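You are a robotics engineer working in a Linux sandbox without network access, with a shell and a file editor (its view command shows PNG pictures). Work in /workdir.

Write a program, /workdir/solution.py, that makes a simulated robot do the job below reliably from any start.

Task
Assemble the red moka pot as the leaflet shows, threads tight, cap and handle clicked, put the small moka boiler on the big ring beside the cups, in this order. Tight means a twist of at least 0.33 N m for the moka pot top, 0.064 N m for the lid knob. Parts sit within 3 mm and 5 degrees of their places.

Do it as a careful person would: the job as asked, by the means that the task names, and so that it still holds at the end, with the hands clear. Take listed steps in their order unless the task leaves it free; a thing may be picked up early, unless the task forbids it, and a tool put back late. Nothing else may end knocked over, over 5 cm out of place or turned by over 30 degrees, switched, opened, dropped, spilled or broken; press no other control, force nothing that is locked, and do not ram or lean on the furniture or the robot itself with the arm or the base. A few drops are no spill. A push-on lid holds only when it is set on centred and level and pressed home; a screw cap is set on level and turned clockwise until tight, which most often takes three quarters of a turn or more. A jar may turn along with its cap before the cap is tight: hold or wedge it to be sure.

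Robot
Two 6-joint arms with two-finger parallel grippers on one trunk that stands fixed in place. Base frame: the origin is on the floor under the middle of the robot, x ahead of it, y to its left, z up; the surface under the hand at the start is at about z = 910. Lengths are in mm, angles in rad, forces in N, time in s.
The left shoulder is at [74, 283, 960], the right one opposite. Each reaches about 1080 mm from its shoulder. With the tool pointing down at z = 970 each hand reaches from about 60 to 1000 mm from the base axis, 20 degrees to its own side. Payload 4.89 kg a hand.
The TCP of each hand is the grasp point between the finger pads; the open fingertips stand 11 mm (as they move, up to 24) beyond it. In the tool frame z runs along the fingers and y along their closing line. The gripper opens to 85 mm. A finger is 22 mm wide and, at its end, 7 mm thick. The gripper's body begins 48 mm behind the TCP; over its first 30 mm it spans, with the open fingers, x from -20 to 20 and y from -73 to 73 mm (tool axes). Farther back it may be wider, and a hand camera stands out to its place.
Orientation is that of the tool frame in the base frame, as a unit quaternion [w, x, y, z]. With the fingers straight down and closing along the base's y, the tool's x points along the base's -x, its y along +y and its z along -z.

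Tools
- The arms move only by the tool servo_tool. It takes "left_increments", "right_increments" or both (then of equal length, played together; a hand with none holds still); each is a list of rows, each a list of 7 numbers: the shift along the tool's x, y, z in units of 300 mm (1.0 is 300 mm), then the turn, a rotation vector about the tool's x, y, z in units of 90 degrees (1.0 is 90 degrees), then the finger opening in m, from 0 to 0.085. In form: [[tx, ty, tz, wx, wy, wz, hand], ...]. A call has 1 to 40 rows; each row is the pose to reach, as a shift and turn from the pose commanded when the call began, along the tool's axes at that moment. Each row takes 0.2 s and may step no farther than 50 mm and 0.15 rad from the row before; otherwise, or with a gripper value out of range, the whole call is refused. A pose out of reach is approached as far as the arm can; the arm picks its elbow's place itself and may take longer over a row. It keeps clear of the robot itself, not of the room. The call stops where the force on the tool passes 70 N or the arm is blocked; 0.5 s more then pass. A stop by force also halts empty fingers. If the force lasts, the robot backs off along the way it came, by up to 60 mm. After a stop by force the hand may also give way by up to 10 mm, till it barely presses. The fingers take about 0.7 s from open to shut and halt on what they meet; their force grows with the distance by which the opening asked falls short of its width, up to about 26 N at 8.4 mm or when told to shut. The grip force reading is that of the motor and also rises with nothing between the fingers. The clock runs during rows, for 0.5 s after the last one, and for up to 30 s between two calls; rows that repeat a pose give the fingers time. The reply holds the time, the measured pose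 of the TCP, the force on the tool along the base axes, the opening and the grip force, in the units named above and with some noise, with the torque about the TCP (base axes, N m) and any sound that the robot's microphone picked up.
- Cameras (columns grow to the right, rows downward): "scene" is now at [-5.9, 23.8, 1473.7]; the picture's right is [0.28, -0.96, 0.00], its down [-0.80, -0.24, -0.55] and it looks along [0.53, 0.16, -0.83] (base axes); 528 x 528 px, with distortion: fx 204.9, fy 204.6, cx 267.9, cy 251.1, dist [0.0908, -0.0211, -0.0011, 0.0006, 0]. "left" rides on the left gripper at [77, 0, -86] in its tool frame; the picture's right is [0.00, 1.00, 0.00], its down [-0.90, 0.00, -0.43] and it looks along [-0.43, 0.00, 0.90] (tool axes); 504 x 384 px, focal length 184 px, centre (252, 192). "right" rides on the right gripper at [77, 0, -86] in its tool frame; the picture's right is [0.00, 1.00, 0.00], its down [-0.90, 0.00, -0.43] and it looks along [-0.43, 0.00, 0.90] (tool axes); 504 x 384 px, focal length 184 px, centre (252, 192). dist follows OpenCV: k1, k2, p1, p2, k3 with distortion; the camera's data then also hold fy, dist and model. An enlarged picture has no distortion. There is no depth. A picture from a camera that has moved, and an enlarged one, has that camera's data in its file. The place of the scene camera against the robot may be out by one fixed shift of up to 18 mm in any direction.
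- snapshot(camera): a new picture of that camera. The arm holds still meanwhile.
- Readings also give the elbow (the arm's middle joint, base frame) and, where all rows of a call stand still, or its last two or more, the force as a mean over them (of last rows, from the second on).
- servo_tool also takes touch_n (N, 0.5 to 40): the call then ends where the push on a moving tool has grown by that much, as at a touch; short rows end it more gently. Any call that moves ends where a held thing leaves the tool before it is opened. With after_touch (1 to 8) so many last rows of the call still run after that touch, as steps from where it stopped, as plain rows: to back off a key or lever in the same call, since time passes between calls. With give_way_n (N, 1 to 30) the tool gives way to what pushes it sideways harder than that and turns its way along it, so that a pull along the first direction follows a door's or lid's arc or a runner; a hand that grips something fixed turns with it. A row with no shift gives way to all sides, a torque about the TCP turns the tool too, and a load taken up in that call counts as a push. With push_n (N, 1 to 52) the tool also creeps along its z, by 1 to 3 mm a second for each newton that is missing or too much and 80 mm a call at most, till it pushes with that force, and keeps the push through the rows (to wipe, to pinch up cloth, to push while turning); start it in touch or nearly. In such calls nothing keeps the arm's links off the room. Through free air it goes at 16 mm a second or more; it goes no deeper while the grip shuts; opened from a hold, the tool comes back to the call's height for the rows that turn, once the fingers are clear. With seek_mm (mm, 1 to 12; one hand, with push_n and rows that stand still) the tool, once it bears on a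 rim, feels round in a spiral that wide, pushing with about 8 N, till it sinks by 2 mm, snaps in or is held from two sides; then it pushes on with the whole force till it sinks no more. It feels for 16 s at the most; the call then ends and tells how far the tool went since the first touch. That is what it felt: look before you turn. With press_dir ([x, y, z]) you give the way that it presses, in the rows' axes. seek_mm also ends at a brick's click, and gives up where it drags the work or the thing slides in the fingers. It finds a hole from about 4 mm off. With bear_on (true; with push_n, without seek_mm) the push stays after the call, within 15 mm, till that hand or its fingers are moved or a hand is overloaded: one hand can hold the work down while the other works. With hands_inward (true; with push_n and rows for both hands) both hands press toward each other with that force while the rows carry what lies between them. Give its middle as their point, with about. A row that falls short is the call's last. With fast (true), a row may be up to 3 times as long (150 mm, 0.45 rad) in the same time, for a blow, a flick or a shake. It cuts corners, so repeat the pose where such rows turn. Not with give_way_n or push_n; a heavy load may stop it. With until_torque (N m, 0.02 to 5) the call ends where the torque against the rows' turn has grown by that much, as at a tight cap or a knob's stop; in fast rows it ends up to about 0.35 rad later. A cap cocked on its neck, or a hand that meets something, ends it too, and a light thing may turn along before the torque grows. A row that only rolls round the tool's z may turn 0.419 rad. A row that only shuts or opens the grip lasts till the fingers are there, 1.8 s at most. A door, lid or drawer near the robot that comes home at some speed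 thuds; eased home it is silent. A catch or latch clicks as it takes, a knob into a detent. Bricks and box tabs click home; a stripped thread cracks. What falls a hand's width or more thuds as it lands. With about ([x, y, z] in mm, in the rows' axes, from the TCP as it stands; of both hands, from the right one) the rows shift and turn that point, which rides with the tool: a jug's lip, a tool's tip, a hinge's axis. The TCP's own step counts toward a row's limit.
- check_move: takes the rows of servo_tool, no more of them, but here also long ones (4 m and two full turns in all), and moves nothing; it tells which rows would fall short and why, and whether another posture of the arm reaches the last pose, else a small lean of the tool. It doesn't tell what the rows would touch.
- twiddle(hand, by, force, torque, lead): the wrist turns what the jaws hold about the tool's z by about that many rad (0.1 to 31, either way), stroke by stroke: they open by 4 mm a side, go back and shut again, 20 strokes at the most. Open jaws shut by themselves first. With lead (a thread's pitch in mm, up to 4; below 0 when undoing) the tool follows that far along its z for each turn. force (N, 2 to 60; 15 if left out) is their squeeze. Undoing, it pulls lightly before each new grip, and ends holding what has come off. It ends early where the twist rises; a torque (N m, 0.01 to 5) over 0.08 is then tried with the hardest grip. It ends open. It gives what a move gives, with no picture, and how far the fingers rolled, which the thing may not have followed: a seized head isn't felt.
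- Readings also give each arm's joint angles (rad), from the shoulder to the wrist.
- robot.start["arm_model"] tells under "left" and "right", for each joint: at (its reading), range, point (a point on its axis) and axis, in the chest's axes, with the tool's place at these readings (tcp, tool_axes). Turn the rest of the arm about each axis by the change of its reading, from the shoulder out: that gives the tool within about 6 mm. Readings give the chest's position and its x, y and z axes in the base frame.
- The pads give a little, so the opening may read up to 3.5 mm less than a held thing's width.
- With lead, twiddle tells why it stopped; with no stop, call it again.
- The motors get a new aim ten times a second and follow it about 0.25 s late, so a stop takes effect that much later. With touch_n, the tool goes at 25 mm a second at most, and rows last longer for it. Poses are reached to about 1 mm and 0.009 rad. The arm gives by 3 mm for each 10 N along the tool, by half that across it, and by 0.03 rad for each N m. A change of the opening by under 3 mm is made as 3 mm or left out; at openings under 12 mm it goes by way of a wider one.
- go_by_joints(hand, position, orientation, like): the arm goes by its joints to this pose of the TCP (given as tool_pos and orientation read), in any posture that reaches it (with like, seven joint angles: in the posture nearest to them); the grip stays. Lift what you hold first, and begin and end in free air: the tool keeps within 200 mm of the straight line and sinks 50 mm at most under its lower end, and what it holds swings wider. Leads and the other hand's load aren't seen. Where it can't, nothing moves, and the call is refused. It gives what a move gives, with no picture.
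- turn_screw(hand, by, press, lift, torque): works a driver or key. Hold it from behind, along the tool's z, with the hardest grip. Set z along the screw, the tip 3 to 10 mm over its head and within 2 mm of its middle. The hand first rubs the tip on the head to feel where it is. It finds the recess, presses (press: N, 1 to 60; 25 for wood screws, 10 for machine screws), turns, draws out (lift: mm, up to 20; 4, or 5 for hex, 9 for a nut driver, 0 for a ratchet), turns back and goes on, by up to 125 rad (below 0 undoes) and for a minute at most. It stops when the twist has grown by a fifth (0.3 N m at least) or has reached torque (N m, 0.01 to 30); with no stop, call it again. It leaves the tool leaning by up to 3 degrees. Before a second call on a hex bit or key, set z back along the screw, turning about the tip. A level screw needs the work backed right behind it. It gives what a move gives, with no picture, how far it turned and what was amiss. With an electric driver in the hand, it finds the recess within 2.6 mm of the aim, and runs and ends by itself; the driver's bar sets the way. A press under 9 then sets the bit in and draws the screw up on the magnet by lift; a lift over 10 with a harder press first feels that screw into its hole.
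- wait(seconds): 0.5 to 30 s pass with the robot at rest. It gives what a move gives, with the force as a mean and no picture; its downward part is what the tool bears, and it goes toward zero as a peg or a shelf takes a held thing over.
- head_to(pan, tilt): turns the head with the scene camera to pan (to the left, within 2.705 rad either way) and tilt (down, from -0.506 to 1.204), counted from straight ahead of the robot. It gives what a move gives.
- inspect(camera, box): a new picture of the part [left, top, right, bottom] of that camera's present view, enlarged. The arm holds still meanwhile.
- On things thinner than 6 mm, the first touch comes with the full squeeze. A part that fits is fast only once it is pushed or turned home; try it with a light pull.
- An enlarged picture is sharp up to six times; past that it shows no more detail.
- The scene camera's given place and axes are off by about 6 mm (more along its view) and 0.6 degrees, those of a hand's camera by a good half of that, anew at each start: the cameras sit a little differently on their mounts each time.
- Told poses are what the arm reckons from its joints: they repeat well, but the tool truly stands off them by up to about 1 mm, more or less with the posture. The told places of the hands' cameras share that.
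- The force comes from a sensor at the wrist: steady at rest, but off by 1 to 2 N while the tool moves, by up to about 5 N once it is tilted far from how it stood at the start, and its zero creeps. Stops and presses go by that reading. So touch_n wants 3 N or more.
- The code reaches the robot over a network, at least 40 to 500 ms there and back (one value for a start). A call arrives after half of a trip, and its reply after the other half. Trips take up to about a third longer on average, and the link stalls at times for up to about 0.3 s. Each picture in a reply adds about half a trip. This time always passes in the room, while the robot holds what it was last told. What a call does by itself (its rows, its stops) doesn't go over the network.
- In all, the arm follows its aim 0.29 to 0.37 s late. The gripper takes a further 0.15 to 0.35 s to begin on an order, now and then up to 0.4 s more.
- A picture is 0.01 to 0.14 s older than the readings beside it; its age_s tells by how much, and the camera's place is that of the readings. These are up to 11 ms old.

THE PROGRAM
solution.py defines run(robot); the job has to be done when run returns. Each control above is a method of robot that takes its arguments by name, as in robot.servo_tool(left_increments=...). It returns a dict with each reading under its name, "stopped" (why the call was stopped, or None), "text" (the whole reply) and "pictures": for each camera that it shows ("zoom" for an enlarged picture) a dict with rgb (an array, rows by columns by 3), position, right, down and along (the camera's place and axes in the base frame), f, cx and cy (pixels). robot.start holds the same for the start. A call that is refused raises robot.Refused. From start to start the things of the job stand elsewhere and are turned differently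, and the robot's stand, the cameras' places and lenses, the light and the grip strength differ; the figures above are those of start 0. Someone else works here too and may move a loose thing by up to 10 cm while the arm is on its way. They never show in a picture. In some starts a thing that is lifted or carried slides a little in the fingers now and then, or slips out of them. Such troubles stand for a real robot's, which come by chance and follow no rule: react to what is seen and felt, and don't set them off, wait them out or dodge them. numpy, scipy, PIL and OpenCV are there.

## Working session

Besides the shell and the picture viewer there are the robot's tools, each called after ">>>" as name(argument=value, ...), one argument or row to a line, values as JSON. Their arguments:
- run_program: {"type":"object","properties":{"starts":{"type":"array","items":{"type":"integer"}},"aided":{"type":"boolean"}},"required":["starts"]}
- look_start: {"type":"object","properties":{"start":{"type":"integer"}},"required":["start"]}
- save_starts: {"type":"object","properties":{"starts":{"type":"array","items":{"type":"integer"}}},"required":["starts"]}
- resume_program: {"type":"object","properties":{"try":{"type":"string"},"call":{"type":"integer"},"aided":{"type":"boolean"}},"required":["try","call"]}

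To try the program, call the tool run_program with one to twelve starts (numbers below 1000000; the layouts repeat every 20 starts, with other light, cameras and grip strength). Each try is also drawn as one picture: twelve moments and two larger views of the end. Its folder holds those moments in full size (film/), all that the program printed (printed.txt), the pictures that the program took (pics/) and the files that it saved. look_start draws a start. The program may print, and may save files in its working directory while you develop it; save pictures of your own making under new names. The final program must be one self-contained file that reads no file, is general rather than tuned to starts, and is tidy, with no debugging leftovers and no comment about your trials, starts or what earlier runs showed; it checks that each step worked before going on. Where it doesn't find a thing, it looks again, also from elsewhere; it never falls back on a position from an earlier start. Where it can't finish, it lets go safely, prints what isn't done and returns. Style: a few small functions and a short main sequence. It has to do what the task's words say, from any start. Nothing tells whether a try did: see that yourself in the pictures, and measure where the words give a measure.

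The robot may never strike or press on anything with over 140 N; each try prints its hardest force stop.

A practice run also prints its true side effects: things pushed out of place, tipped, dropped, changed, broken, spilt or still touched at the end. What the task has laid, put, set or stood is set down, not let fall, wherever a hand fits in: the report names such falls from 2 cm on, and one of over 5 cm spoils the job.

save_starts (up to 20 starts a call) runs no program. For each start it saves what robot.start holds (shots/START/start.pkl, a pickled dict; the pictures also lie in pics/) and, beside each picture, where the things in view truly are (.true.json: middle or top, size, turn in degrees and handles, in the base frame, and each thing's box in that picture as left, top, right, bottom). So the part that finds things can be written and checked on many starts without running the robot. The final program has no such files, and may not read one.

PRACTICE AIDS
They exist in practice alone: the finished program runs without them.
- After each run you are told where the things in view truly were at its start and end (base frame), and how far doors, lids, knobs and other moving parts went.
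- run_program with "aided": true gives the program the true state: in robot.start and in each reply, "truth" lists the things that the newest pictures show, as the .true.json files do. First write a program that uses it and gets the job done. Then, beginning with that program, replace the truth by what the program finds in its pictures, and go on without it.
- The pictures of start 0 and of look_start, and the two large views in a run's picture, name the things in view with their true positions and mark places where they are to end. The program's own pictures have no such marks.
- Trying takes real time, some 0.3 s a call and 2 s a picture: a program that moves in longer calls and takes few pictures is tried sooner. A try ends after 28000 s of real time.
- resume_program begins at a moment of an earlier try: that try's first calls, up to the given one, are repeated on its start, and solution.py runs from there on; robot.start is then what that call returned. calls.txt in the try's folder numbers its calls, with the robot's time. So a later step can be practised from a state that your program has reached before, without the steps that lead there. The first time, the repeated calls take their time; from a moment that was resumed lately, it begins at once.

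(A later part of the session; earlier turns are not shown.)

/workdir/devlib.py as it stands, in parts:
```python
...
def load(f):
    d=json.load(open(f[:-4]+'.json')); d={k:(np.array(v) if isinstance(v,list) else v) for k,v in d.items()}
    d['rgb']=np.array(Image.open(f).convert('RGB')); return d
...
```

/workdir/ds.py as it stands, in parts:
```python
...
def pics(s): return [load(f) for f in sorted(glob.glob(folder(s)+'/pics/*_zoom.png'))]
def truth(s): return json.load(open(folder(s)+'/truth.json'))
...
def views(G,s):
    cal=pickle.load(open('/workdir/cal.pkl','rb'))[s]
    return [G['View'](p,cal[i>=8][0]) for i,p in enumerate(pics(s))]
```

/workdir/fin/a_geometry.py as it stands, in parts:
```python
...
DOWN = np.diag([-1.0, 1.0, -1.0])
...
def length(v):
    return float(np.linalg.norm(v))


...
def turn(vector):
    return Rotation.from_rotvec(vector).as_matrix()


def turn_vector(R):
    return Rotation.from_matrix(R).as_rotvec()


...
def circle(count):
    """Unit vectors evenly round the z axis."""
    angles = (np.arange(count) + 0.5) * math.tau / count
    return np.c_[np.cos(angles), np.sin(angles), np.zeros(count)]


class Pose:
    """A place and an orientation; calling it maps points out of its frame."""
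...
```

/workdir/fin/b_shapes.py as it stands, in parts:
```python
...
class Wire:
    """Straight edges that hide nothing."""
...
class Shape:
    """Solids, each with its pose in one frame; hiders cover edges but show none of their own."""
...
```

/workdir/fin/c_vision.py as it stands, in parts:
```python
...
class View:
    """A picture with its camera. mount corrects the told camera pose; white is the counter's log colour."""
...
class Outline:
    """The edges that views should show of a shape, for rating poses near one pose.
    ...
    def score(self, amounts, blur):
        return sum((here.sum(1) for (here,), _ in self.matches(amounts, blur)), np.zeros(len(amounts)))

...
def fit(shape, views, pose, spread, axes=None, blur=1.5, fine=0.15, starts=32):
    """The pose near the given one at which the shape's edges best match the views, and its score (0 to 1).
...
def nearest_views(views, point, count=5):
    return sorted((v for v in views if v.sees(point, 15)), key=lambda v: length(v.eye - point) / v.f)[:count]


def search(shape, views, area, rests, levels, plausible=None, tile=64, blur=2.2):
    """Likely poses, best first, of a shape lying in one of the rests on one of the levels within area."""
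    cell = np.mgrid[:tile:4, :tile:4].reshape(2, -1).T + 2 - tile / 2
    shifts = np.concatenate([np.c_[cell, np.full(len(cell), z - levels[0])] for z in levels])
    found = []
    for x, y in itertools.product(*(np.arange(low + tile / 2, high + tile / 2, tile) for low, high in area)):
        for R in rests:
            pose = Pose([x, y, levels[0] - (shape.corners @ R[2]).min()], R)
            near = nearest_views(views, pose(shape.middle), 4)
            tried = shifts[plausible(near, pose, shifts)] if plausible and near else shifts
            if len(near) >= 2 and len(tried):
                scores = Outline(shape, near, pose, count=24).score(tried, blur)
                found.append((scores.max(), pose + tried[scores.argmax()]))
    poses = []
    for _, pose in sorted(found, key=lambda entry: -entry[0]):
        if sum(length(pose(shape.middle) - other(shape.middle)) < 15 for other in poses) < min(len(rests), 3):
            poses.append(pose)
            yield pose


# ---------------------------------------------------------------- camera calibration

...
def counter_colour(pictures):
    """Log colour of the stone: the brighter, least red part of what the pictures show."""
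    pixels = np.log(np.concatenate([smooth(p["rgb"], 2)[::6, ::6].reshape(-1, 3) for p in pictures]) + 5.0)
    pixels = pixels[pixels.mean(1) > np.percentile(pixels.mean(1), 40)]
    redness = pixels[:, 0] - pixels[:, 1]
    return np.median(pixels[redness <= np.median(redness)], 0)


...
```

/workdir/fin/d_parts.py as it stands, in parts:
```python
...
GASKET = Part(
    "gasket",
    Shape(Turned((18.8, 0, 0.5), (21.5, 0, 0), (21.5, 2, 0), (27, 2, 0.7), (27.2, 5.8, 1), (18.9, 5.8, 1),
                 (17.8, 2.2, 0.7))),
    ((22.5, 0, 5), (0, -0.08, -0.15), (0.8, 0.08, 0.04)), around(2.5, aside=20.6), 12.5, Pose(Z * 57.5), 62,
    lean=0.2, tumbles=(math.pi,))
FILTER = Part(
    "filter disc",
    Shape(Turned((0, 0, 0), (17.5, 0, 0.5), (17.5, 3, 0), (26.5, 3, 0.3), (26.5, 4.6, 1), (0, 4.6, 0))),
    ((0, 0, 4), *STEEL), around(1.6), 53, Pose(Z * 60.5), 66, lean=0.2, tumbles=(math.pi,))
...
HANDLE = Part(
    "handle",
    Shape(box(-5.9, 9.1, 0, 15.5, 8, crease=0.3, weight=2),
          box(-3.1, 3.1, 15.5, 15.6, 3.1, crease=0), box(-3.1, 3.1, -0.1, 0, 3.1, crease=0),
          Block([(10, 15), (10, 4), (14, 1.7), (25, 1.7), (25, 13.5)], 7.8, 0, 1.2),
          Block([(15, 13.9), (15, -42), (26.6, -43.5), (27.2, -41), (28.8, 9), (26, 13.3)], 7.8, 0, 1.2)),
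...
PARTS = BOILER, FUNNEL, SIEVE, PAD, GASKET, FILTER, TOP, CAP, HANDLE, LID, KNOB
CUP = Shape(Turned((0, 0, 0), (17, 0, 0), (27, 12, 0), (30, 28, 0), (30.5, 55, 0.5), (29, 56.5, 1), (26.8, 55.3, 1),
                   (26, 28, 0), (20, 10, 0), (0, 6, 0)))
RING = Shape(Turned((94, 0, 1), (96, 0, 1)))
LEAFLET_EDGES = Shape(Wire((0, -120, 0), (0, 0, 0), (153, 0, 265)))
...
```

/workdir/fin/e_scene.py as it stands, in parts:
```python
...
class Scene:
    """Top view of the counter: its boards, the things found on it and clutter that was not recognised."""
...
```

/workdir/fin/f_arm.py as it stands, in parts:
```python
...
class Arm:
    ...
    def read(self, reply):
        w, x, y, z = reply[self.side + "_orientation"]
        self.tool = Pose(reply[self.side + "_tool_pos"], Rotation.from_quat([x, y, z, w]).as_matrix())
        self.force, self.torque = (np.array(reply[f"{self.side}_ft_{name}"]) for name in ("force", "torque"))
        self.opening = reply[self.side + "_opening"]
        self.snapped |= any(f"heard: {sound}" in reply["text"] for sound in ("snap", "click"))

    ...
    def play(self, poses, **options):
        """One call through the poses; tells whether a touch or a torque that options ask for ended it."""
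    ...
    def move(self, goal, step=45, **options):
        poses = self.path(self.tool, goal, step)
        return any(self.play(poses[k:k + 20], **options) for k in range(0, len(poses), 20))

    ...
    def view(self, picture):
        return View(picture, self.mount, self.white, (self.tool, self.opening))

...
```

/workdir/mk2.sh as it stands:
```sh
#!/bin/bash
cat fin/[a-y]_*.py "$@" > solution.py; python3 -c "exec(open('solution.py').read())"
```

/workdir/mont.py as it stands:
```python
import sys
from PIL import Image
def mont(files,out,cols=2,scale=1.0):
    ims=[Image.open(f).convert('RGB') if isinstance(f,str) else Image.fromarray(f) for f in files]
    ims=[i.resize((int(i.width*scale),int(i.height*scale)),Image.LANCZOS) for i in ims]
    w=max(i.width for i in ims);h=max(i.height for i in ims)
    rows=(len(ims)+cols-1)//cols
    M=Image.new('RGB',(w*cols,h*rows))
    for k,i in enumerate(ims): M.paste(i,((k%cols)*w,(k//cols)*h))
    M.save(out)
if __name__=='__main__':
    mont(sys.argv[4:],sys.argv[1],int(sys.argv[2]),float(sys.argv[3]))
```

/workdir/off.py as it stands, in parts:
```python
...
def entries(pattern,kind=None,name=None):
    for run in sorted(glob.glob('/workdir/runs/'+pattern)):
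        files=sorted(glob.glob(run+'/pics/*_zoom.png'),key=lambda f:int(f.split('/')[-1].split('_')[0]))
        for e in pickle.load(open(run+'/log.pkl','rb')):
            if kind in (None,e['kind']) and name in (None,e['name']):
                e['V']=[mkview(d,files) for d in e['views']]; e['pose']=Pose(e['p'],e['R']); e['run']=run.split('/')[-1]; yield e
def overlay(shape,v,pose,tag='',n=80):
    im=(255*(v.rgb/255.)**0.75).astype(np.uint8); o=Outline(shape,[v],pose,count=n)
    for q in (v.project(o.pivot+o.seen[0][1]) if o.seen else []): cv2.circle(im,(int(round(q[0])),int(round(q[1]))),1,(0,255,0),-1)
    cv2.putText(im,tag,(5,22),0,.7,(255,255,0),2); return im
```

```bash
cd /workdir; cat > dev_x1.py <<'EOF'
def run(robot):
    scene=Scene(); L=Arm(robot,'left',scene)
    L.move(Pose([520,80,1100],DOWN)); L.play([L.tool]); p0=L.tool.p.copy(); c=np.zeros(3)
    def step(d,n=1,**k):
        d=np.array(d,float); c[:]+=d
        r=robot.servo_tool(left_increments=[[*(DOWN.T@d/300*min(1,(i+1))),0,0,0,.085] for i in range(n)],**k); L.read(r)
        print(c,'err',L.tool.p-p0-c,(turn_vector(L.tool.R@DOWN.T)*1000).round(0),r['left_joint angles'])
    print('zero'); [step([0,0,0]) for _ in range(4)]
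    print('+y'); [step([0,.25,0]) for _ in range(8)]
    print('-y'); [step([0,-.25,0]) for _ in range(8)]
    print('+x'); [step([.25,0,0]) for _ in range(8)]
    print('-x'); [step([-.25,0,0]) for _ in range(8)]
    print('-z'); [step([0,0,-2]) for _ in range(8)]
    print('-z touch'); [step([0,0,-2],touch_n=4) for _ in range(4)]
    print('hold'); [step([0,1,0],6) for _ in range(4)]
    robot.head_to(pan=-1.3,tilt=.3); robot.snapshot(camera='scene')
EOF
./mk2.sh dev_common.py dev_x1.py
```

```text
(no output)
```

>>> run_program(
  starts=[0],
  aided=true,
)

```text
start 0: the program ran to its end; ended at 64 s after 56 calls; force stops 0; side effects: none; picture: runs/032_start0/film.png
truly, at the start (base frame, mm): small moka boiler middle [510.0, 81.0, 939.0], turned -110.0 degrees; moka pot funnel middle [510.0, 247.0, 944.0], turned -165.0 degrees; sieve insert middle [381.0, 521.0, 918.0], turned 60.0 degrees; coffee pad middle [558.0, 404.0, 921.0], turned -91.0 degrees; rubber gasket middle [406.0, 381.0, 929.0], turned -90.0 degrees; filter disc middle [406.0, 281.0, 928.0], turned -90.0 degrees; moka pot lid middle [520.0, -54.0, 930.0], turned -67.0 degrees; moka pot top middle [371.0, 111.0, 950.0], turned -161.0 degrees; splash cap middle [378.0, -41.0, 926.0], turned 20.0 degrees; moka pot handle middle [406.0, -89.0, 926.0], turned -86.0 degrees; lid knob middle [458.0, -157.0, 928.0], turned -13.0 degrees; big ring beside the cups top [745.0, -195.0, 912.0], turned -90.0 degrees; long beech board middle [451.0, 331.0, 924.0], turned -90.0 degrees; saucer middle [680.0, 260.0, 918.0], turned -90.0 degrees; short beech board middle [459.0, -99.0, 914.0], turned -86.0 degrees; saucer middle [700.0, 400.0, 918.0], turned -90.0 degrees
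truly, at the end (base frame, mm): small moka boiler middle [510.0, 81.0, 939.0], turned -110.0 degrees; moka pot funnel middle [510.0, 247.0, 944.0], turned -165.0 degrees; sieve insert middle [381.0, 521.0, 918.0], turned 60.0 degrees; coffee pad middle [558.0, 404.0, 921.0], turned -91.0 degrees; rubber gasket middle [406.0, 381.0, 929.0], turned -90.0 degrees; filter disc middle [406.0, 281.0, 928.0], turned -90.0 degrees; moka pot lid middle [520.0, -54.0, 930.0], turned -67.0 degrees; moka pot top middle [371.0, 111.0, 950.0], turned -161.0 degrees; splash cap middle [378.0, -41.0, 926.0], turned 20.0 degrees; moka pot handle middle [406.0, -89.0, 926.0], turned -86.0 degrees; lid knob middle [458.0, -157.0, 928.0], turned -13.0 degrees; big ring beside the cups top [745.0, -195.0, 912.0], turned -90.0 degrees; espresso cup middle [645.0, 80.0, 938.0], turned 150.0 degrees; short beech board middle [459.0, -99.0, 914.0], turned -86.0 degrees; espresso cup middle [750.0, 70.0, 938.0], turned 110.0 degrees; saucer middle [680.0, 260.0, 918.0], turned -90.0 degrees
.401]
[1.75 0.   0.  ] err [ 0.05 -0.1   0.2 ] [2. 2. 2.] [0.4, 0.159, 0.0, 1.508, 1.665, 1.571, 0.401]
[2. 0. 0.] err [-0.2 -0.1  0.1] [2. 2. 2.] [0.4, 0.159, 0.0, 1.508, 1.665, 1.571, 0.401]
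-x
[1.75 0.   0.  ] err [ 0.05 -0.1   0.1 ] [2. 2. 2.] [0.4, 0.159, 0.0, 1.508, 1.665, 1.571, 0.401]
[1.5 0.  0. ] err [ 0.3 -0.1  0.1] [2. 2. 2.] [0.4, 0.159, 0.0, 1.508, 1.665, 1.571, 0.401]
[1.25 0.   0.  ] err [ 0.55 -0.1   0.2 ] [2. 2. 2.] [0.4, 0.159, 0.0, 1.508, 1.665, 1.571, 0.401]
[1. 0. 0.] err [-0.2 -0.3  0.1] [2. 2. 2.] [0.4, 0.159, 0.0, 1.51, 1.665, 1.571, 0.401]
[0.75 0.   0.  ] err [ 0.35 -0.2   0.  ] [2. 2. 2.] [0.4, 0.159, 0.0, 1.508, 1.665, 1.571, 0.401]
[0.5 0.  0. ] err [ 0.6 -0.2  0. ] [2. 2. 2.] [0.4, 0.159, 0.0, 1.508, 1.665, 1.571, 0.401]
[0.25 0.   0.  ] err [ 0.85 -0.2   0.  ] [2. 2. 2.] [0.4, 0.159, 0.0, 1.508, 1.665, 1.571, 0.401]
[0. 0. 0.] err [ 0.4 -0.5 -0.1] [2. 2. 2.] [0.401, 0.157, 0.0, 1.51, 1.665, 1.571, 0.403]
-z
[ 0.  0. -2.] err [ 0.2 -0.4  0. ] [2. 2. 2.] [0.401, 0.157, 0.0, 1.515, 1.67, 1.571, 0.403]
[ 0.  0. -4.] err [ 0.4 -0.3  0. ] [2. 2. 2.] [0.401, 0.159, 0.0, 1.52, 1.676, 1.571, 0.403]
[ 0.  0. -6.] err [ 0.1 -0.6 -0.3] [2. 2. 2.] [0.401, 0.159, 0.0, 1.524, 1.681, 1.571, 0.403]
[ 0.  0. -8.] err [ 0.2 -0.5 -0.4] [2. 2. 2.] [0.401, 0.159, 0.0, 1.529, 1.686, 1.571, 0.403]
[  0.   0. -10.] err [ 0.2 -0.2 -0.5] [2. 2. 2.] [0.401, 0.161, 0.0, 1.534, 1.691, 1.571, 0.403]
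[  0.   0. -12.] err [ 0.3 -0.5 -0.2] [2. 2. 2.] [0.401, 0.161, 0.0, 1.538, 1.695, 1.571, 0.403]
[  0.   0. -14.] err [ 0.2 -0.3 -0.2] [2. 2. 2.] [0.401, 0.161, 0.0, 1.543, 1.702, 1.571, 0.403]
[  0.   0. -16.] err [ 0.2 -0.3 -0.3] [2. 2. 2.] [0.401, 0.162, 0.0, 1.546, 1.707, 1.571, 0.403]
-z touch
[  0.   0. -18.] err [ 0.2 -0.2 -0.4] [2. 2. 2.] [0.401, 0.162, 0.0, 1.552, 1.712, 1.571, 0.403]
[  0.   0. -20.] err [ 0.3 -0.3  0. ] [2. 2. 2.] [0.401, 0.162, 0.0, 1.555, 1.716, 1.571, 0.403]
[  0.   0. -22.] err [ 0.4 -0.3 -0.4] [2. 2. 2.] [0.401, 0.164, 0.0, 1.56, 1.721, 1.571, 0.403]
[  0.   0. -24.] err [ 0.2 -0.5 -0.5] [2. 2. 2.] [0.401, 0.164, 0.0, 1.564, 1.726, 1.571, 0.403]
hold
[  0.   1. -24.] err [ 0.2 -0.4 -0.3] [2. 2. 2.] [0.4, 0.162, 0.0, 1.567, 1.726, 1.571, 0.401]
[  0.   2. -24.] err [ 0.6 -0.1 -0.3] [2. 2. 2.] [0.396, 0.162, 0.0, 1.567, 1.726, 1.571, 0.4]
[  0.   3. -24.] err [ 0.4 -0.2 -0.4] [2. 2. 2.] [0.396, 0.161, 0.0, 1.569, 1.728, 1.571, 0.398]
[  0.   4. -24.] err [ 0.  -0.3 -0.6] [2. 2. 2.] [0.394, 0.159, 0.0, 1.573, 1.728, 1.571, 0.396]
```

```bash
cd /workdir; head -32 runs/032_start0/printed.txt; ls runs/032_start0/pics
```

```text
zero
[0. 0. 0.] err [0. 0. 0.] [2. 2. 2.] [0.4, 0.157, 0.0, 1.511, 1.665, 1.571, 0.403]
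[0. 0. 0.] err [0. 0. 0.] [2. 2. 2.] [0.4, 0.157, 0.0, 1.511, 1.665, 1.571, 0.403]
[0. 0. 0.] err [0. 0. 0.] [2. 2. 2.] [0.4, 0.157, 0.0, 1.511, 1.665, 1.571, 0.403]
[0. 0. 0.] err [0. 0. 0.] [2. 2. 2.] [0.4, 0.157, 0.0, 1.511, 1.665, 1.571, 0.403]
+y
[0.   0.25 0.  ] err [ 0.   -0.25  0.  ] [2. 2. 2.] [0.4, 0.157, 0.0, 1.511, 1.665, 1.571, 0.403]
[0.  0.5 0. ] err [ 0.  -0.5  0. ] [2. 2. 2.] [0.4, 0.157, 0.0, 1.511, 1.665, 1.571, 0.403]
[0.   0.75 0.  ] err [ 0.   -0.75  0.  ] [2. 2. 2.] [0.4, 0.157, 0.0, 1.511, 1.665, 1.571, 0.403]
[0. 1. 0.] err [ 0. -1.  0.] [2. 2. 2.] [0.4, 0.157, 0.0, 1.511, 1.665, 1.571, 0.403]
[0.   1.25 0.  ] err [ 0.6  -0.45  0.2 ] [2. 2. 2.] [0.398, 0.155, 0.0, 1.511, 1.665, 1.571, 0.401]
[0.  1.5 0. ] err [ 0.7 -0.7  0.1] [2. 2. 2.] [0.398, 0.155, 0.0, 1.511, 1.665, 1.571, 0.401]
[0.   1.75 0.  ] err [ 0.6  -0.95  0.1 ] [2. 2. 2.] [0.398, 0.155, 0.0, 1.511, 1.665, 1.571, 0.401]
[0. 2. 0.] err [ 0.4 -0.7  0. ] [2. 2. 2.] [0.398, 0.155, 0.0, 1.513, 1.665, 1.571, 0.4]
-y
[0.   1.75 0.  ] err [ 0.4  -0.55 -0.1 ] [2. 2. 2.] [0.398, 0.155, 0.0, 1.513, 1.665, 1.571, 0.4]
[0.  1.5 0. ] err [ 0.4 -0.3 -0.1] [2. 2. 2.] [0.398, 0.155, 0.0, 1.513, 1.665, 1.571, 0.4]
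[0.   1.25 0.  ] err [ 0.4  -0.05 -0.1 ] [2. 2. 2.] [0.398, 0.155, 0.0, 1.513, 1.665, 1.571, 0.4]
[0. 1. 0.] err [ 0.6 -0.7  0. ] [2. 2. 2.] [0.4, 0.157, 0.0, 1.51, 1.665, 1.571, 0.401]
[0.   0.75 0.  ] err [ 0.6  -0.35  0.1 ] [2. 2. 2.] [0.4, 0.157, 0.0, 1.51, 1.665, 1.571, 0.401]
[0.  0.5 0. ] err [ 0.6 -0.1  0.1] [2. 2. 2.] [0.4, 0.157, 0.0, 1.51, 1.665, 1.571, 0.401]
[0.   0.25 0.  ] err [0.6  0.15 0.1 ] [2. 2. 2.] [0.4, 0.157, 0.0, 1.51, 1.665, 1.571, 0.401]
[0. 0. 0.] err [0.6 0.4 0.1] [2. 2. 2.] [0.4, 0.157, 0.0, 1.51, 1.665, 1.571, 0.401]
+x
[0.25 0.   0.  ] err [0.35 0.4  0.1 ] [2. 2. 2.] [0.4, 0.157, 0.0, 1.51, 1.665, 1.571, 0.401]
[0.5 0.  0. ] err [ 0.3 -0.3 -0.1] [2. 2. 2.] [0.4, 0.159, 0.0, 1.51, 1.665, 1.571, 0.403]
[0.75 0.   0.  ] err [ 0.05 -0.2   0.  ] [2. 2. 2.] [0.4, 0.159, 0.0, 1.51, 1.665, 1.571, 0.403]
[1. 0. 0.] err [-0.2 -0.3  0. ] [2. 2. 2.] [0.4, 0.159, 0.0, 1.51, 1.665, 1.571, 0.403]
[1.25 0.   0.  ] err [-0.45 -0.3   0.  ] [2. 2. 2.] [0.4, 0.159, 0.0, 1.51, 1.665, 1.571, 0.403]
[1.5 0.  0. ] err [ 0.3 -0.1  0.1] [2. 2. 2.] [0.4, 0.159, 0.0, 1.508, 1.665, 1.571, 0.401]
[1.75 0.   0.  ] err [ 0.05 -0.1   0.2 ] [2. 2. 2.] [0.4, 0.159, 0.0, 1.508, 1.665, 1.571, 0.401]
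[2. 0. 0.] err [-0.2 -0.1  0.1] [2. 2. 2.] [0.4, 0.159, 0.0, 1.508, 1.665, 1.571, 0.401]
000_left.json
000_left.png
000_right.json
000_right.png
000_scene.json
000_scene.png
068_scene.json
068_scene.png
```

View /workdir/runs/032_start0/pics/068_scene.png

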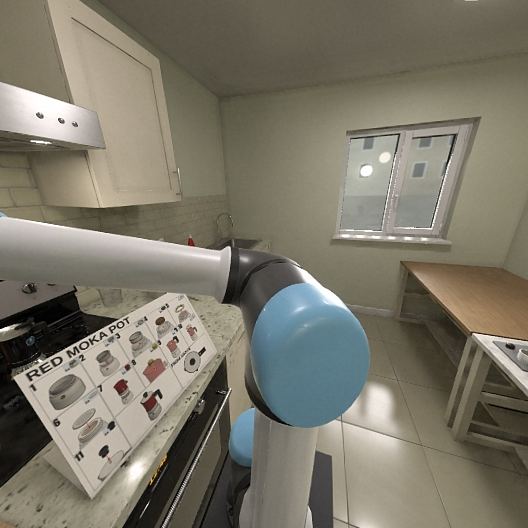

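```bash
cd /workdir; python3 - <<'EOF'
import json,numpy as np,cv2
c=json.load(open('runs/032_start0/pics/068_scene.json')); print(c)
K=np.array([[c['f'],0,c['cx']],[0,c.get('fy',c['f']),c['cy']],[0,0,1]])
for n,uv in (('hood corner',(105,148)),('hood left',(0,150)),('cab',(97,207)),('cab2',(183,197))):
    x,y=cv2.undistortPoints(np.array([[uv]],float),K,np.array(c['dist']))[0,0]
    d=x*np.array(c['right'])+y*np.array(c['down'])+np.array(c['along']); p=np.array(c['position'])
    print(n,[ (p+d*(Y-p[1])/d[1]).round() for Y in (-500,-700,-810,-900)])
EOF
```

```text
{'position': [-55.0, -112.0, 1545.3], 'right': [-0.9637, -0.2671, 0.0], 'down': [-0.0789, 0.2845, -0.9554], 'along': [0.2552, -0.9207, -0.2953], 'f': 204.9, 'cx': 267.9, 'cy': 251.1, 'fy': 204.6, 'dist': [0.0908, -0.0211, -0.0011, 0.0006, 0], 'model': 'radial', 'age_s': 0.034}
hood corner [array([ 406., -500., 1617.]), array([ 644., -700., 1654.]), array([ 775., -810., 1675.]), array([ 882., -900., 1691.])]
hood left [array([ 715., -500., 1617.]), array([1111., -700., 1655.]), array([1330., -810., 1675.]), array([1508., -900., 1692.])]
cab [array([ 469., -500., 1495.]), array([ 740., -700., 1469.]), array([ 889., -810., 1454.]), array([1010., -900., 1442.])]
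cab2 [array([ 237., -500., 1524.]), array([ 388., -700., 1514.]), array([ 471., -810., 1508.]), array([ 539., -900., 1503.])]
```

```bash
cd /workdir; export OMP_NUM_THREADS=1 OPENBLAS_NUM_THREADS=1
python3 - <<'EOF'
s=open('fin/c_vision.py').read()
i=s.index('def search('); j=s.index('# ---------------------------------------------------------------- camera calibration')
s=s[:i]+'''def coloured(views, points, low, high):
    """Which of the points have a colour within these bounds in at least half of the views."""
    colours = np.array([view.colours(points[None])[0] for view in views])
    return ((colours > low) & (colours < high)).all(-1).mean(0) >= 0.5


def search(shape, views, area, rests, levels, colour=None, tile=64):
    """Likely poses, best first, of a shape that lies in one of the equally tilted rests on one of the levels."""
    cell = np.mgrid[:tile:4, :tile:4].reshape(2, -1).T + 2 - tile / 2
    shifts = np.concatenate([np.c_[cell, np.full(len(cell), z - levels[0])] for z in levels])
    probe, found, poses = colour[0] if colour else shape.middle, [], []
    height = levels[0] + ((probe - shape.corners) @ rests[0][2]).max()
    for x, y in itertools.product(*(np.arange(low + tile / 2, high + tile / 2, tile) for low, high in area)):
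        centre = np.array([x, y, height])
        near = nearest_views(views, centre, 4)
        tried = shifts[coloured(near, centre + shifts, *colour[1:])] if colour and near else shifts
        for R in rests if len(near) >= 2 and len(tried) else ():
            pose = Pose(centre - R @ probe, R)
            scores = Outline(shape, near, pose, count=24).score(tried, 2.2)
            found.append((scores.max(), pose + tried[scores.argmax()]))
    for _, pose in sorted(found, key=lambda entry: -entry[0]):
        if sum(length(pose(shape.middle) - other(shape.middle)) < 15 for other in poses) < min(len(rests), 3):
            poses.append(pose)
            yield pose


'''+s[j:]
open('fin/c_vision.py','w').write(s)
EOF
cat > t_det.py <<'EOF'
from off import *
import time,ds
NAMES={'boiler':'small moka boiler','funnel':'moka pot funnel','sieve':'sieve insert','coffee pad':'coffee pad','gasket':'rubber gasket','filter disc':'filter disc','top':'moka pot top','cap':'splash cap','handle':'moka pot handle','lid':'moka pot lid','knob':'lid knob'}
def old(s):
    cal=pickle.load(open('cal.pkl','rb'))[s]; P=ds.pics(s)
    W=counter_colour(P[:8]),counter_colour(P[8:])
    return [View(p,cal[i>=8][0],W[i>=8]) for i,p in enumerate(P)],ds.truth(s)
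def sets(args):
    for a in args:
        if a[0]=='o': yield (a,*old(int(a[1:])))
        else:
            for e in entries(a,'survey'): yield e['run'],e['V'],e['T']
def who(T,c):
    d,k=min((length(c[:2]-t['centre'][:2]),k) for k,t in T.items() if 'centre' in t); return (k if d<25 else '-'),d
if __name__=='__main__':
  for tag,V,T in sets(sys.argv[1:]):
    for part in (*PARTS,None):
        t0=time.time(); S=part.shape if part else CUP
        rests=[turn(Z*a)@turn(X*math.pi/2) for a in np.arange(24)*math.tau/24] if part is HANDLE else [np.eye(3)]
        F=[]
        for pose in itertools.islice(search(S,V,((260,900),(-450,640)),rests,(911,918,926) if part in (GASKET,FILTER) else (911,918),part and part.colour),8):
            q,sc=fit(S,nearest_views(V,pose(S.middle)),pose,(3,3,3,.15,.15,.15*(part is HANDLE)),axes=np.eye(3),blur=2,fine=.5,starts=8)
            k,d=who(T,q(S.middle)); F.append((sc,k,d,q(S.corners)[:,2].min(),math.degrees(q.tilt)))
        F.sort(reverse=True); n=NAMES[part.name] if part else 'espresso cup'
        print(tag,f'{n[-12:]:12s} {time.time()-t0:.0f}s',*[f"|{'OK' if k==n and d<14 else k[-8:]} {sc:.2f} z{z:.0f} t{t:.0f}" for sc,k,d,z,t in F[:4]],flush=True)
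EOF
(python3 t_det.py '031_start[358]' > /tmp/a.txt &  python3 t_det.py '031_start1[023]' > /tmp/b.txt; wait); cat /tmp/a.txt /tmp/b.txt
```

```text
031_start3  moka boiler 3s |- 0.42 z909 t6 |OK 0.41 z910 t1 |esso cup 0.38 z908 t1 |t funnel 0.20 z904 t14
031_start3 a pot funnel 3s |OK 0.46 z917 t0 |- 0.35 z916 t4 |a boiler 0.33 z911 t9 |esso cup 0.31 z920 t16
031_start3 sieve insert 2s |OK 0.40 z910 t12 |e button 0.23 z909 t4 |a boiler 0.19 z921 t5 |- 0.19 z907 t10
031_start3 coffee pad   0s |OK 0.49 z909 t1 |OK 0.18 z909 t10 |- 0.17 z918 t21 |- 0.06 z917 t1
031_start3 ubber gasket 1s |OK 0.69 z925 t0 |e insert 0.21 z910 t23 | pot top 0.16 z927 t4 |- 0.14 z901 t22
031_start3 filter disc  1s |r gasket 0.50 z918 t12 |OK 0.45 z925 t2 |a boiler 0.37 z927 t17 |e button 0.31 z920 t7
031_start3 moka pot top 1s |OK 0.40 z916 t1 |OK 0.23 z906 t18 |- 0.10 z912 t27 |ffee pad 0.05 z906 t6
031_start3 splash cap   0s |OK 0.47 z909 t2 |- 0.14 z903 t22 |- 0.06 z911 t17
031_start3 a pot handle 38s |- 0.26 z908 t93 |- 0.26 z908 t93 |e button 0.25 z910 t100 |e button 0.23 z911 t97
031_start3 moka pot lid 2s |OK 0.48 z910 t4 |a boiler 0.25 z908 t1 | pot top 0.24 z909 t18 |esso cup 0.22 z921 t15
031_start3 lid knob     1s |OK 0.59 z918 t1 |- 0.25 z908 t13 |e button 0.21 z905 t19 |- 0.19 z918 t17
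031_start3 espresso cup 2s |- 0.58 z910 t3 |OK 0.51 z911 t1 |a boiler 0.38 z902 t11 |t funnel 0.19 z907 t12
031_start5  moka boiler 4s |- 0.42 z910 t4 |OK 0.42 z910 t0 |esso cup 0.35 z908 t1 |esso cup 0.30 z908 t13
031_start5 a pot funnel 2s |OK 0.48 z910 t0 |a boiler 0.35 z912 t11 |- 0.35 z916 t7 |esso cup 0.32 z917 t7
031_start5 sieve insert 2s |OK 0.39 z907 t3 |e button 0.25 z908 t5 |t funnel 0.24 z918 t15 |a boiler 0.20 z919 t13
031_start5 coffee pad   0s |OK 0.59 z910 t1 |- 0.14 z923 t20 |- 0.04 z908 t13
031_start5 ubber gasket 1s |OK 0.68 z926 t0 |ffee pad 0.28 z907 t14 |ffee pad 0.23 z917 t7 |a boiler 0.21 z923 t13
031_start5 filter disc  2s |OK 0.57 z925 t0 |OK 0.57 z925 t0 |esso cup 0.37 z943 t7 |a boiler 0.37 z924 t19
031_start5 moka pot top 1s |OK 0.39 z918 t1 |- 0.11 z906 t38 |- 0.07 z918 t19 |ffee pad 0.04 z905 t16
031_start5 splash cap   0s |OK 0.38 z918 t2 |- 0.22 z922 t25 |- 0.13 z911 t22 |- 0.03 z909 t11
031_start5 a pot handle 35s |e button 0.27 z913 t95 |e button 0.27 z912 t95 |- 0.26 z914 t101 |- 0.24 z911 t87
031_start5 moka pot lid 1s |OK 0.52 z910 t5 | pot top 0.26 z910 t20 |a boiler 0.25 z913 t6 |- 0.24 z923 t6
031_start5 lid knob     1s |OK 0.51 z910 t1 |e button 0.22 z908 t16 |- 0.21 z909 t17 |- 0.20 z909 t8
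031_start5 espresso cup 2s |- 0.59 z910 t3 |OK 0.49 z911 t0 |a boiler 0.38 z900 t11 |bowl lid 0.19 z912 t13
031_start8  moka boiler 3s |OK 0.47 z910 t0 |- 0.42 z906 t11 |esso cup 0.40 z908 t1 |OK 0.28 z911 t11
031_start8 a pot funnel 2s |OK 0.52 z917 t0 |a boiler 0.35 z910 t7 |- 0.34 z916 t8 |esso cup 0.33 z916 t12
031_start8 sieve insert 2s |t funnel 0.36 z927 t9 |OK 0.34 z907 t3 |r gasket 0.23 z904 t22 |e button 0.22 z909 t5
031_start8 coffee pad   0s |OK 0.51 z910 t1 |OK 0.32 z911 t11 | pot top 0.02 z921 t6
031_start8 ubber gasket 1s |OK 0.70 z925 t0 |ffee pad 0.23 z915 t6 |ter disc 0.22 z925 t4 |esso cup 0.20 z933 t10
031_start8 filter disc  2s |OK 0.51 z925 t1 |a boiler 0.39 z931 t15 |- 0.31 z938 t18 |t funnel 0.31 z913 t16
031_start8 moka pot top 1s |OK 0.36 z910 t10 |- 0.07 z903 t13 |- 0.05 z915 t3 |- 0.04 z911 t2
031_start8 splash cap   0s |OK 0.48 z909 t1
031_start8 a pot handle 37s |- 0.30 z907 t94 |- 0.29 z907 t94 |- 0.23 z897 t98 |e button 0.21 z915 t90
031_start8 moka pot lid 2s |OK 0.50 z909 t5 |a boiler 0.31 z913 t16 |a boiler 0.27 z916 t11 |r gasket 0.24 z902 t22
031_start8 lid knob     1s |OK 0.60 z911 t2 |- 0.21 z907 t12 |e button 0.20 z908 t11 |t funnel 0.20 z925 t6
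031_start8 espresso cup 2s |- 0.56 z910 t2 |OK 0.52 z911 t1 |a boiler 0.42 z903 t6 |a boiler 0.36 z907 t11
031_start10  moka boiler 3s |esso cup 0.37 z908 t5 |OK 0.36 z909 t1 |t funnel 0.22 z902 t18 |- 0.13 z905 t23
031_start10 a pot funnel 2s |OK 0.44 z909 t0 |esso cup 0.36 z918 t17 |a boiler 0.32 z912 t10 |- 0.11 z921 t21
031_start10 sieve insert 2s |OK 0.39 z908 t4 |t funnel 0.34 z920 t19 |r gasket 0.23 z901 t21 |e button 0.23 z905 t9
031_start10 coffee pad   0s |OK 0.48 z911 t17 |OK 0.45 z910 t17 |- 0.01 z912 t8
031_start10 ubber gasket 1s |OK 0.71 z925 t1 |a boiler 0.24 z932 t6 |ter disc 0.24 z924 t2 |a boiler 0.14 z913 t8
031_start10 filter disc  1s |OK 0.54 z925 t0 |esso cup 0.48 z947 t12 |a boiler 0.43 z944 t4 |e insert 0.37 z903 t24
031_start10 moka pot top 1s |OK 0.40 z910 t14 |OK 0.40 z910 t14 |- 0.11 z906 t6 |ffee pad 0.03 z912 t9
031_start10 splash cap   0s |OK 0.40 z910 t3 |- 0.03 z919 t11
031_start10 a pot handle 33s |- 0.25 z907 t96 |- 0.25 z911 t86 |e button 0.23 z908 t94 |e button 0.23 z912 t104
031_start10 moka pot lid 2s |OK 0.42 z910 t7 |r gasket 0.26 z904 t16 |a boiler 0.23 z905 t14 |- 0.18 z915 t9
031_start10 lid knob     1s |OK 0.57 z919 t2 |e button 0.23 z905 t23 |t funnel 0.22 z919 t8 |t handle 0.19 z912 t12
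031_start10 espresso cup 2s |OK 0.54 z909 t4 |a boiler 0.34 z900 t8 |r gasket 0.21 z894 t25 |t funnel 0.19 z909 t23
031_start12  moka boiler 3s |OK 0.42 z908 t5 |- 0.41 z909 t2 |esso cup 0.39 z908 t6 | pot top 0.19 z908 t14
031_start12 a pot funnel 2s |a boiler 0.35 z910 t7 |- 0.34 z920 t18 |esso cup 0.34 z914 t17 |OK 0.33 z908 t1
031_start12 sieve insert 2s |OK 0.37 z914 t7 |t funnel 0.25 z920 t13 |e button 0.21 z906 t8 | pot top 0.19 z912 t8
031_start12 coffee pad   0s |OK 0.45 z909 t20 |OK 0.36 z910 t10
031_start12 ubber gasket 1s |OK 0.66 z925 t2 |ffee pad 0.21 z914 t4 |t funnel 0.19 z928 t12 |- 0.17 z916 t11
031_start12 filter disc  2s |OK 0.44 z925 t1 |a boiler 0.35 z924 t12 |esso cup 0.34 z943 t3 |e button 0.29 z917 t9
031_start12 moka pot top 1s |OK 0.48 z918 t0 |- 0.09 z903 t25 |- 0.05 z917 t11 |- 0.05 z915 t16
031_start12 splash cap   0s |OK 0.43 z910 t3 |- 0.20 z922 t25 |- 0.03 z917 t18
031_start12 a pot handle 34s |- 0.27 z907 t92 |lid knob 0.22 z908 t92 |OK 0.21 z918 t90 |- 0.20 z918 t88
031_start12 moka pot lid 1s |OK 0.37 z918 t0 |a boiler 0.27 z900 t17 |r gasket 0.27 z901 t23 | pot top 0.24 z904 t16
031_start12 lid knob     1s |OK 0.58 z911 t1 |e button 0.23 z909 t12 |t funnel 0.20 z917 t6 |t handle 0.20 z907 t23
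031_start12 espresso cup 2s |- 0.57 z912 t0 |OK 0.54 z910 t2 |a boiler 0.41 z904 t3 | pot top 0.21 z907 t2
031_start13  moka boiler 3s |OK 0.41 z909 t1 |esso cup 0.40 z905 t11 |t funnel 0.24 z909 t4 |r gasket 0.16 z898 t12
031_start13 a pot funnel 2s |OK 0.46 z910 t0 |esso cup 0.35 z912 t12 |a boiler 0.29 z913 t8 |r gasket 0.21 z909 t8
031_start13 sieve insert 2s |OK 0.38 z909 t13 |t funnel 0.28 z906 t14 |r gasket 0.25 z908 t9 |- 0.18 z907 t17
031_start13 coffee pad   0s |OK 0.62 z910 t1 |- 0.10 z913 t12 |- 0.03 z915 t6 | pot top 0.03 z921 t15
031_start13 ubber gasket 1s |OK 0.73 z926 t1 |ffee pad 0.27 z914 t4 |- 0.15 z919 t15 |e insert 0.14 z918 t17
031_start13 filter disc  1s |OK 0.58 z926 t1 |r gasket 0.40 z913 t17 |t funnel 0.40 z920 t13 |- 0.27 z900 t11
031_start13 moka pot top 1s |OK 0.44 z909 t15 |- 0.06 z907 t4 |- 0.06 z917 t7 |- 0.06 z906 t19
031_start13 splash cap   0s |OK 0.39 z909 t1 |- 0.21 z918 t17
031_start13 a pot handle 33s |- 0.22 z906 t90 |OK 0.21 z917 t90 |- 0.21 z918 t90 |- 0.20 z913 t83
031_start13 moka pot lid 2s |OK 0.45 z909 t13 |r gasket 0.28 z910 t13 |a boiler 0.25 z901 t2 |- 0.23 z902 t13
031_start13 lid knob     1s |OK 0.53 z909 t1 |- 0.28 z917 t25 |- 0.20 z906 t29 |- 0.19 z913 t18
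031_start13 espresso cup 2s |OK 0.54 z909 t4 |a boiler 0.38 z904 t8 | pot top 0.26 z926 t4 |t funnel 0.25 z901 t13
```

```bash
cd /workdir; export OMP_NUM_THREADS=1 OPENBLAS_NUM_THREADS=1
cat > t_col.py <<'EOF'
from t_det import *
for tag,V,T in sets(['031*']+[f'o{k}' for k in range(20)]):
    h=Pose(np.array(T[NAMES['handle']]['centre'])+[14,11.5,0],np.c_[-Y,-Z,X])([21,0,-10]); k=np.array(T['lid knob']['centre'])+[0,0,4]
    r=np.array(T['big ring beside the cups']['top'])
    out=[]
    for P in (h[None],k[None],r+60*circle(12)):
        c=np.array([v.colours(P[None])[0] for v in nearest_views(V,P.mean(0),4)]); out.append(np.median(c.reshape(-1,3),0))
    print(tag,*out)
EOF
python3 t_col.py
```

```text
031_start10 [-0.9   0.01 -0.11] [-0.8  -0.   -0.11] [-1.75  0.03 -0.05]
031_start12 [-1.23  0.01 -0.08] [-0.88  0.01 -0.1 ] [-1.77  0.03 -0.07]
031_start13 [-0.96  0.02 -0.1 ] [-0.81  0.01 -0.06] [-1.8   0.05 -0.  ]
031_start14 [-1.01  0.02 -0.07] [-0.31  0.   -0.11] [-1.43  0.03 -0.07]
031_start16 [-0.84  0.03 -0.12] [-0.71  0.02 -0.1 ] [-1.69  0.04 -0.08]
031_start3 [-1.14  0.01 -0.09] [-0.91  0.01 -0.12] [-1.83  0.04 -0.06]
031_start5 [-1.19  0.01 -0.07] [-1.13  0.   -0.09] [-1.8   0.05 -0.06]
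031_start8 [-0.5   0.02 -0.13] [-0.58  0.01 -0.13] [-1.67  0.06 -0.07]
o0 [-1.   -0.01 -0.11] [-1.12 -0.01 -0.13] [-1.48  0.01 -0.06]
o1 [-0.55 -0.   -0.13] [-1.32 -0.01 -0.06] [-1.65  0.03 -0.08]
o2 [-1.08  0.   -0.09] [-0.92  0.   -0.11] [-1.62  0.03 -0.08]
o3 [-1.1   0.02 -0.09] [-1.23  0.01 -0.11] [-1.53  0.02 -0.06]
o4 [-0.73  0.   -0.12] [-1.31 -0.   -0.08] [-1.59  0.04 -0.09]
o5 [-1.22  0.03 -0.09] [-1.1  -0.   -0.13] [-1.71  0.05 -0.07]
o6 [-1.19  0.01 -0.06] [-1.06  0.01 -0.09] [-1.49  0.03 -0.07]
o7 [-0.5  -0.01 -0.14] [-1.36 -0.01 -0.08] [-1.7   0.03 -0.07]
o8 [-0.49  0.02 -0.13] [-0.7   0.01 -0.13] [-1.69  0.06 -0.07]
o9 [-0.85  0.03 -0.08] [-1.22  0.02 -0.05] [nan nan nan]
o10 [-1.09  0.01 -0.09] [-0.82  0.01 -0.11] [nan nan nan]
o11 [-1.19 -0.01 -0.09] [-1.12 -0.01 -0.09] [-1.82  0.03 -0.09]
o12 [-1.14  0.01 -0.08] [-0.68  0.01 -0.11] [-1.61  0.03 -0.07]
o13 [-0.96  0.02 -0.08] [-0.85  0.01 -0.07] [nan nan nan]
o14 [-0.79  0.04 -0.09] [-0.82  0.03 -0.1 ] [nan nan nan]
o15 [-0.64  0.   -0.12] [-0.38  0.01 -0.12] [-1.77  0.04 -0.07]
o16 [-0.75  0.02 -0.11] [-0.85  0.02 -0.1 ] [-1.6   0.06 -0.07]
o17 [-0.79  0.   -0.13] [-1.26  0.01 -0.04] [nan nan nan]
o18 [-1.12  0.02 -0.08] [-0.77  0.   -0.11] [nan nan nan]
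o19 [-0.87  0.01 -0.13] [-0.96  0.01 -0.11] [-1.6   0.04 -0.08]
numpy/_core/fromnumeric.py:3860: RuntimeWarning: Mean of empty slice.
  return _methods._mean(a, axis=axis, dtype=dtype,
numpy/_core/_methods.py:136: RuntimeWarning: invalid value encountered in divide
  ret = um.true_divide(
```

```bash
cd /workdir; export OMP_NUM_THREADS=1 OPENBLAS_NUM_THREADS=1
cat > t_ring.py <<'EOF'
from t_det import *
LE=Shape(Wire((0,-120,0),(0,0,0),(153,0,265),(153,-80,265)),Wire((0,0,0),(193,0,0),(193,-60,0)))
ims=[]
for tag,V,T in sets(['031*']):
    t0=time.time(); F=[]
    for pose in itertools.islice(search(RING,V,((560,1000),(-800,0)),[np.eye(3)],(912,)),4):
        q,sc=fit(RING,nearest_views(V,pose.p),pose,(3,3,1,0,0,0),blur=2,fine=.5,starts=8); F.append((round(sc,2),(q.p-T['big ring beside the cups']['top']).round(1)))
    print(tag,f'{time.time()-t0:.0f}s',*F)
    b=T['moka pot leaflet']; true=Pose([*b['centre'][:2],910],turn(Z*np.radians(b['yaw']+90)))@Pose([-96,210,0])
    for S in (LEAFLET_EDGES,LE):
        t0=time.time(); F=[]
        for pose in itertools.islice(search(S,V,((300,750),(-650,-150)),[turn(Z*a) for a in np.arange(-.3,.31,.05)],(910,)),9):
            q,sc=fit(S,nearest_views(V,pose(S.middle)),pose,(3,3,0,0,0,.05),blur=2,fine=.5,starts=8); F.append((round(sc,2),(q.p-true.p)[:2].round(0).tolist(),round(math.degrees(turn_vector(q.R@true.R.T)[2]))))
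        print('   ',f'{time.time()-t0:.0f}s',*sorted(F,reverse=True)[:5])
    W=nearest_views(V,true(LE.middle))
    ims+=[overlay(LE,v,true,tag) for v in W[:3]]
mont(ims[:9],'pics/leaf.png',3,1)
EOF
python3 t_ring.py
```

```text
031_start10 1s (0.22, array([-12.7, -16.8,  -0.4])) (0.2, array([-6. , 18.2, -0.3])) (0.07, array([-247.1,    2.8,    1. ])) (0.1, array([-62.6,  81.4,  -1.7]))
    1s (0.73, [-0.0, -1.0], 0) (0.6, [-13.0, -93.0], 0) (0.6, [-13.0, -93.0], 0) (0.58, [-4.0, -0.0], 0) (0.57, [-4.0, -0.0], 0)
    1s (0.46, [-1.0, -2.0], 0) (0.46, [-4.0, -1.0], 0) (0.46, [-4.0, -1.0], 0) (0.27, [17.0, -2.0], 8) (0.26, [17.0, 31.0], 8)
031_start12 1s (0.21, array([ -2.7, -19.7,   0.3])) (0.2, array([ 2.1, 17.6,  0.7])) (0.12, array([-63.4,  81.3,  -0.9])) (0.11, array([ 80. , 260.8,  -0.6]))
    1s (0.72, [1.0, -2.0], 0) (0.55, [3.0, -12.0], 0) (0.55, [3.0, -12.0], 0) (0.28, [190.0, 233.0], 10) (0.28, [190.0, 233.0], 10)
    1s (0.63, [1.0, -2.0], 0) (0.63, [1.0, -2.0], 0) (0.63, [1.0, -2.0], 0) (0.19, [279.0, 248.0], -9) (0.19, [277.0, 249.0], -9)
031_start13 1s (0.24, array([-14.6,  11.7,   1.7])) (0.22, array([-18. , -10.5,   1.3])) (0.14, array([-52.8,  78.9,   0.6])) (0.13, array([ -44.4, -227.1,    1.8]))
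    1s (0.47, [-15.0, -90.0], 0) (0.47, [-15.0, -90.0], 0) (0.37, [-2.0, -7.0], 0) (0.37, [-2.0, -7.0], 0) (0.37, [-2.0, -7.0], 0)
    1s (0.37, [-2.0, -1.0], 0) (0.37, [-2.0, -1.0], 0) (0.37, [-2.0, -1.0], 0) (0.28, [-14.0, -90.0], 0) (0.28, [-14.0, -90.0], 0)
031_start14 1s (0.25, array([-16.1,  11. ,   1.7])) (0.22, array([-17.3,  -9.1,   1.4])) (0.14, array([-22.1, 256. ,  -1.7])) (0.15, array([-63.4,  81. ,  -0.9]))
    1s (0.44, [198.0, 227.0], 9) (0.44, [198.0, 227.0], 9) (0.44, [198.0, 227.0], 9) (0.39, [198.0, 184.0], 9) (0.39, [198.0, 184.0], 9)
    1s (0.39, [198.0, 231.0], 9) (0.39, [198.0, 231.0], 9) (0.39, [198.0, 231.0], 9) (0.28, [158.0, 244.0], 9) (0.25, [165.0, 243.0], -2)
031_start16 1s (0.2, array([ 0.3, 20.3,  0.5])) (0.2, array([-14.3,  12.2,   0.3])) (0.18, array([17.7, -6. ,  0.3])) (0.1, array([ 70.8, 270.6,  -1.6]))
    1s (0.3, [207.0, 279.0], 6) (0.3, [207.0, 275.0], 6) (0.3, [207.0, 275.0], 6) (0.28, [207.0, 248.0], 6) (0.28, [207.0, 87.0], 6)
    1s (0.37, [207.0, 273.0], 6) (0.37, [207.0, 273.0], 6) (0.37, [207.0, 273.0], 6) (0.3, [219.0, 273.0], 6) (0.28, [-81.0, 271.0], 6)
031_start3 1s (0.2, array([ 4.6, 19.2, -0.6])) (0.1, array([-18.2, 272.3,   1.8])) (0.1, array([-63.1,  82.6,  -0.4])) (0.07, array([-139.3,  270.5,    0.2]))
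    1s (0.26, [195.0, 26.0], 9) (0.25, [140.0, 198.0], 9) (0.25, [140.0, 198.0], 9) (0.25, [140.0, 198.0], 9) (0.2, [272.0, 165.0], -13)
    1s (0.32, [195.0, 234.0], 9) (0.32, [195.0, 234.0], 9) (0.18, [276.0, 204.0], -7) (0.18, [275.0, 204.0], -7) (0.17, [277.0, 205.0], -7)
031_start5 1s (0.19, array([ 1.7, 18.1,  0.4])) (0.19, array([-14. ,  11.2,  -0.5])) (0.11, array([ -90.1, -186.3,    0.5])) (0.09, array([-119.1,   81.2,   -1.5]))
    1s (0.27, [211.0, 77.0], 7) (0.26, [224.0, 67.0], 8) (0.26, [211.0, 25.0], 7) (0.23, [224.0, 23.0], 6) (0.23, [224.0, 23.0], 6)
    1s (0.16, [353.0, 223.0], -1) (0.16, [301.0, 246.0], -11) (0.16, [299.0, 248.0], -12) (0.15, [299.0, 248.0], -12) (0.12, [220.0, 16.0], 1)
031_start8 1s (0.2, array([-13.6,  14.6,  -0.7])) (0.19, array([  4.1, -17.7,   0.5])) (0.17, array([16.4, -9.7,  0.3])) (0.09, array([-50.6,  82.2,  -0.7]))
    1s (0.23, [282.0, 207.0], -9) (0.23, [282.0, 207.0], -9) (0.2, [283.0, 221.0], -7) (0.19, [245.0, 266.0], -12) (0.18, [-34.0, 278.0], 7)
    1s (0.28, [221.0, 278.0], 8) (0.28, [221.0, 278.0], 8) (0.28, [221.0, 278.0], 8) (0.19, [302.0, 244.0], -14) (0.18, [-39.0, 280.0], 10)
```

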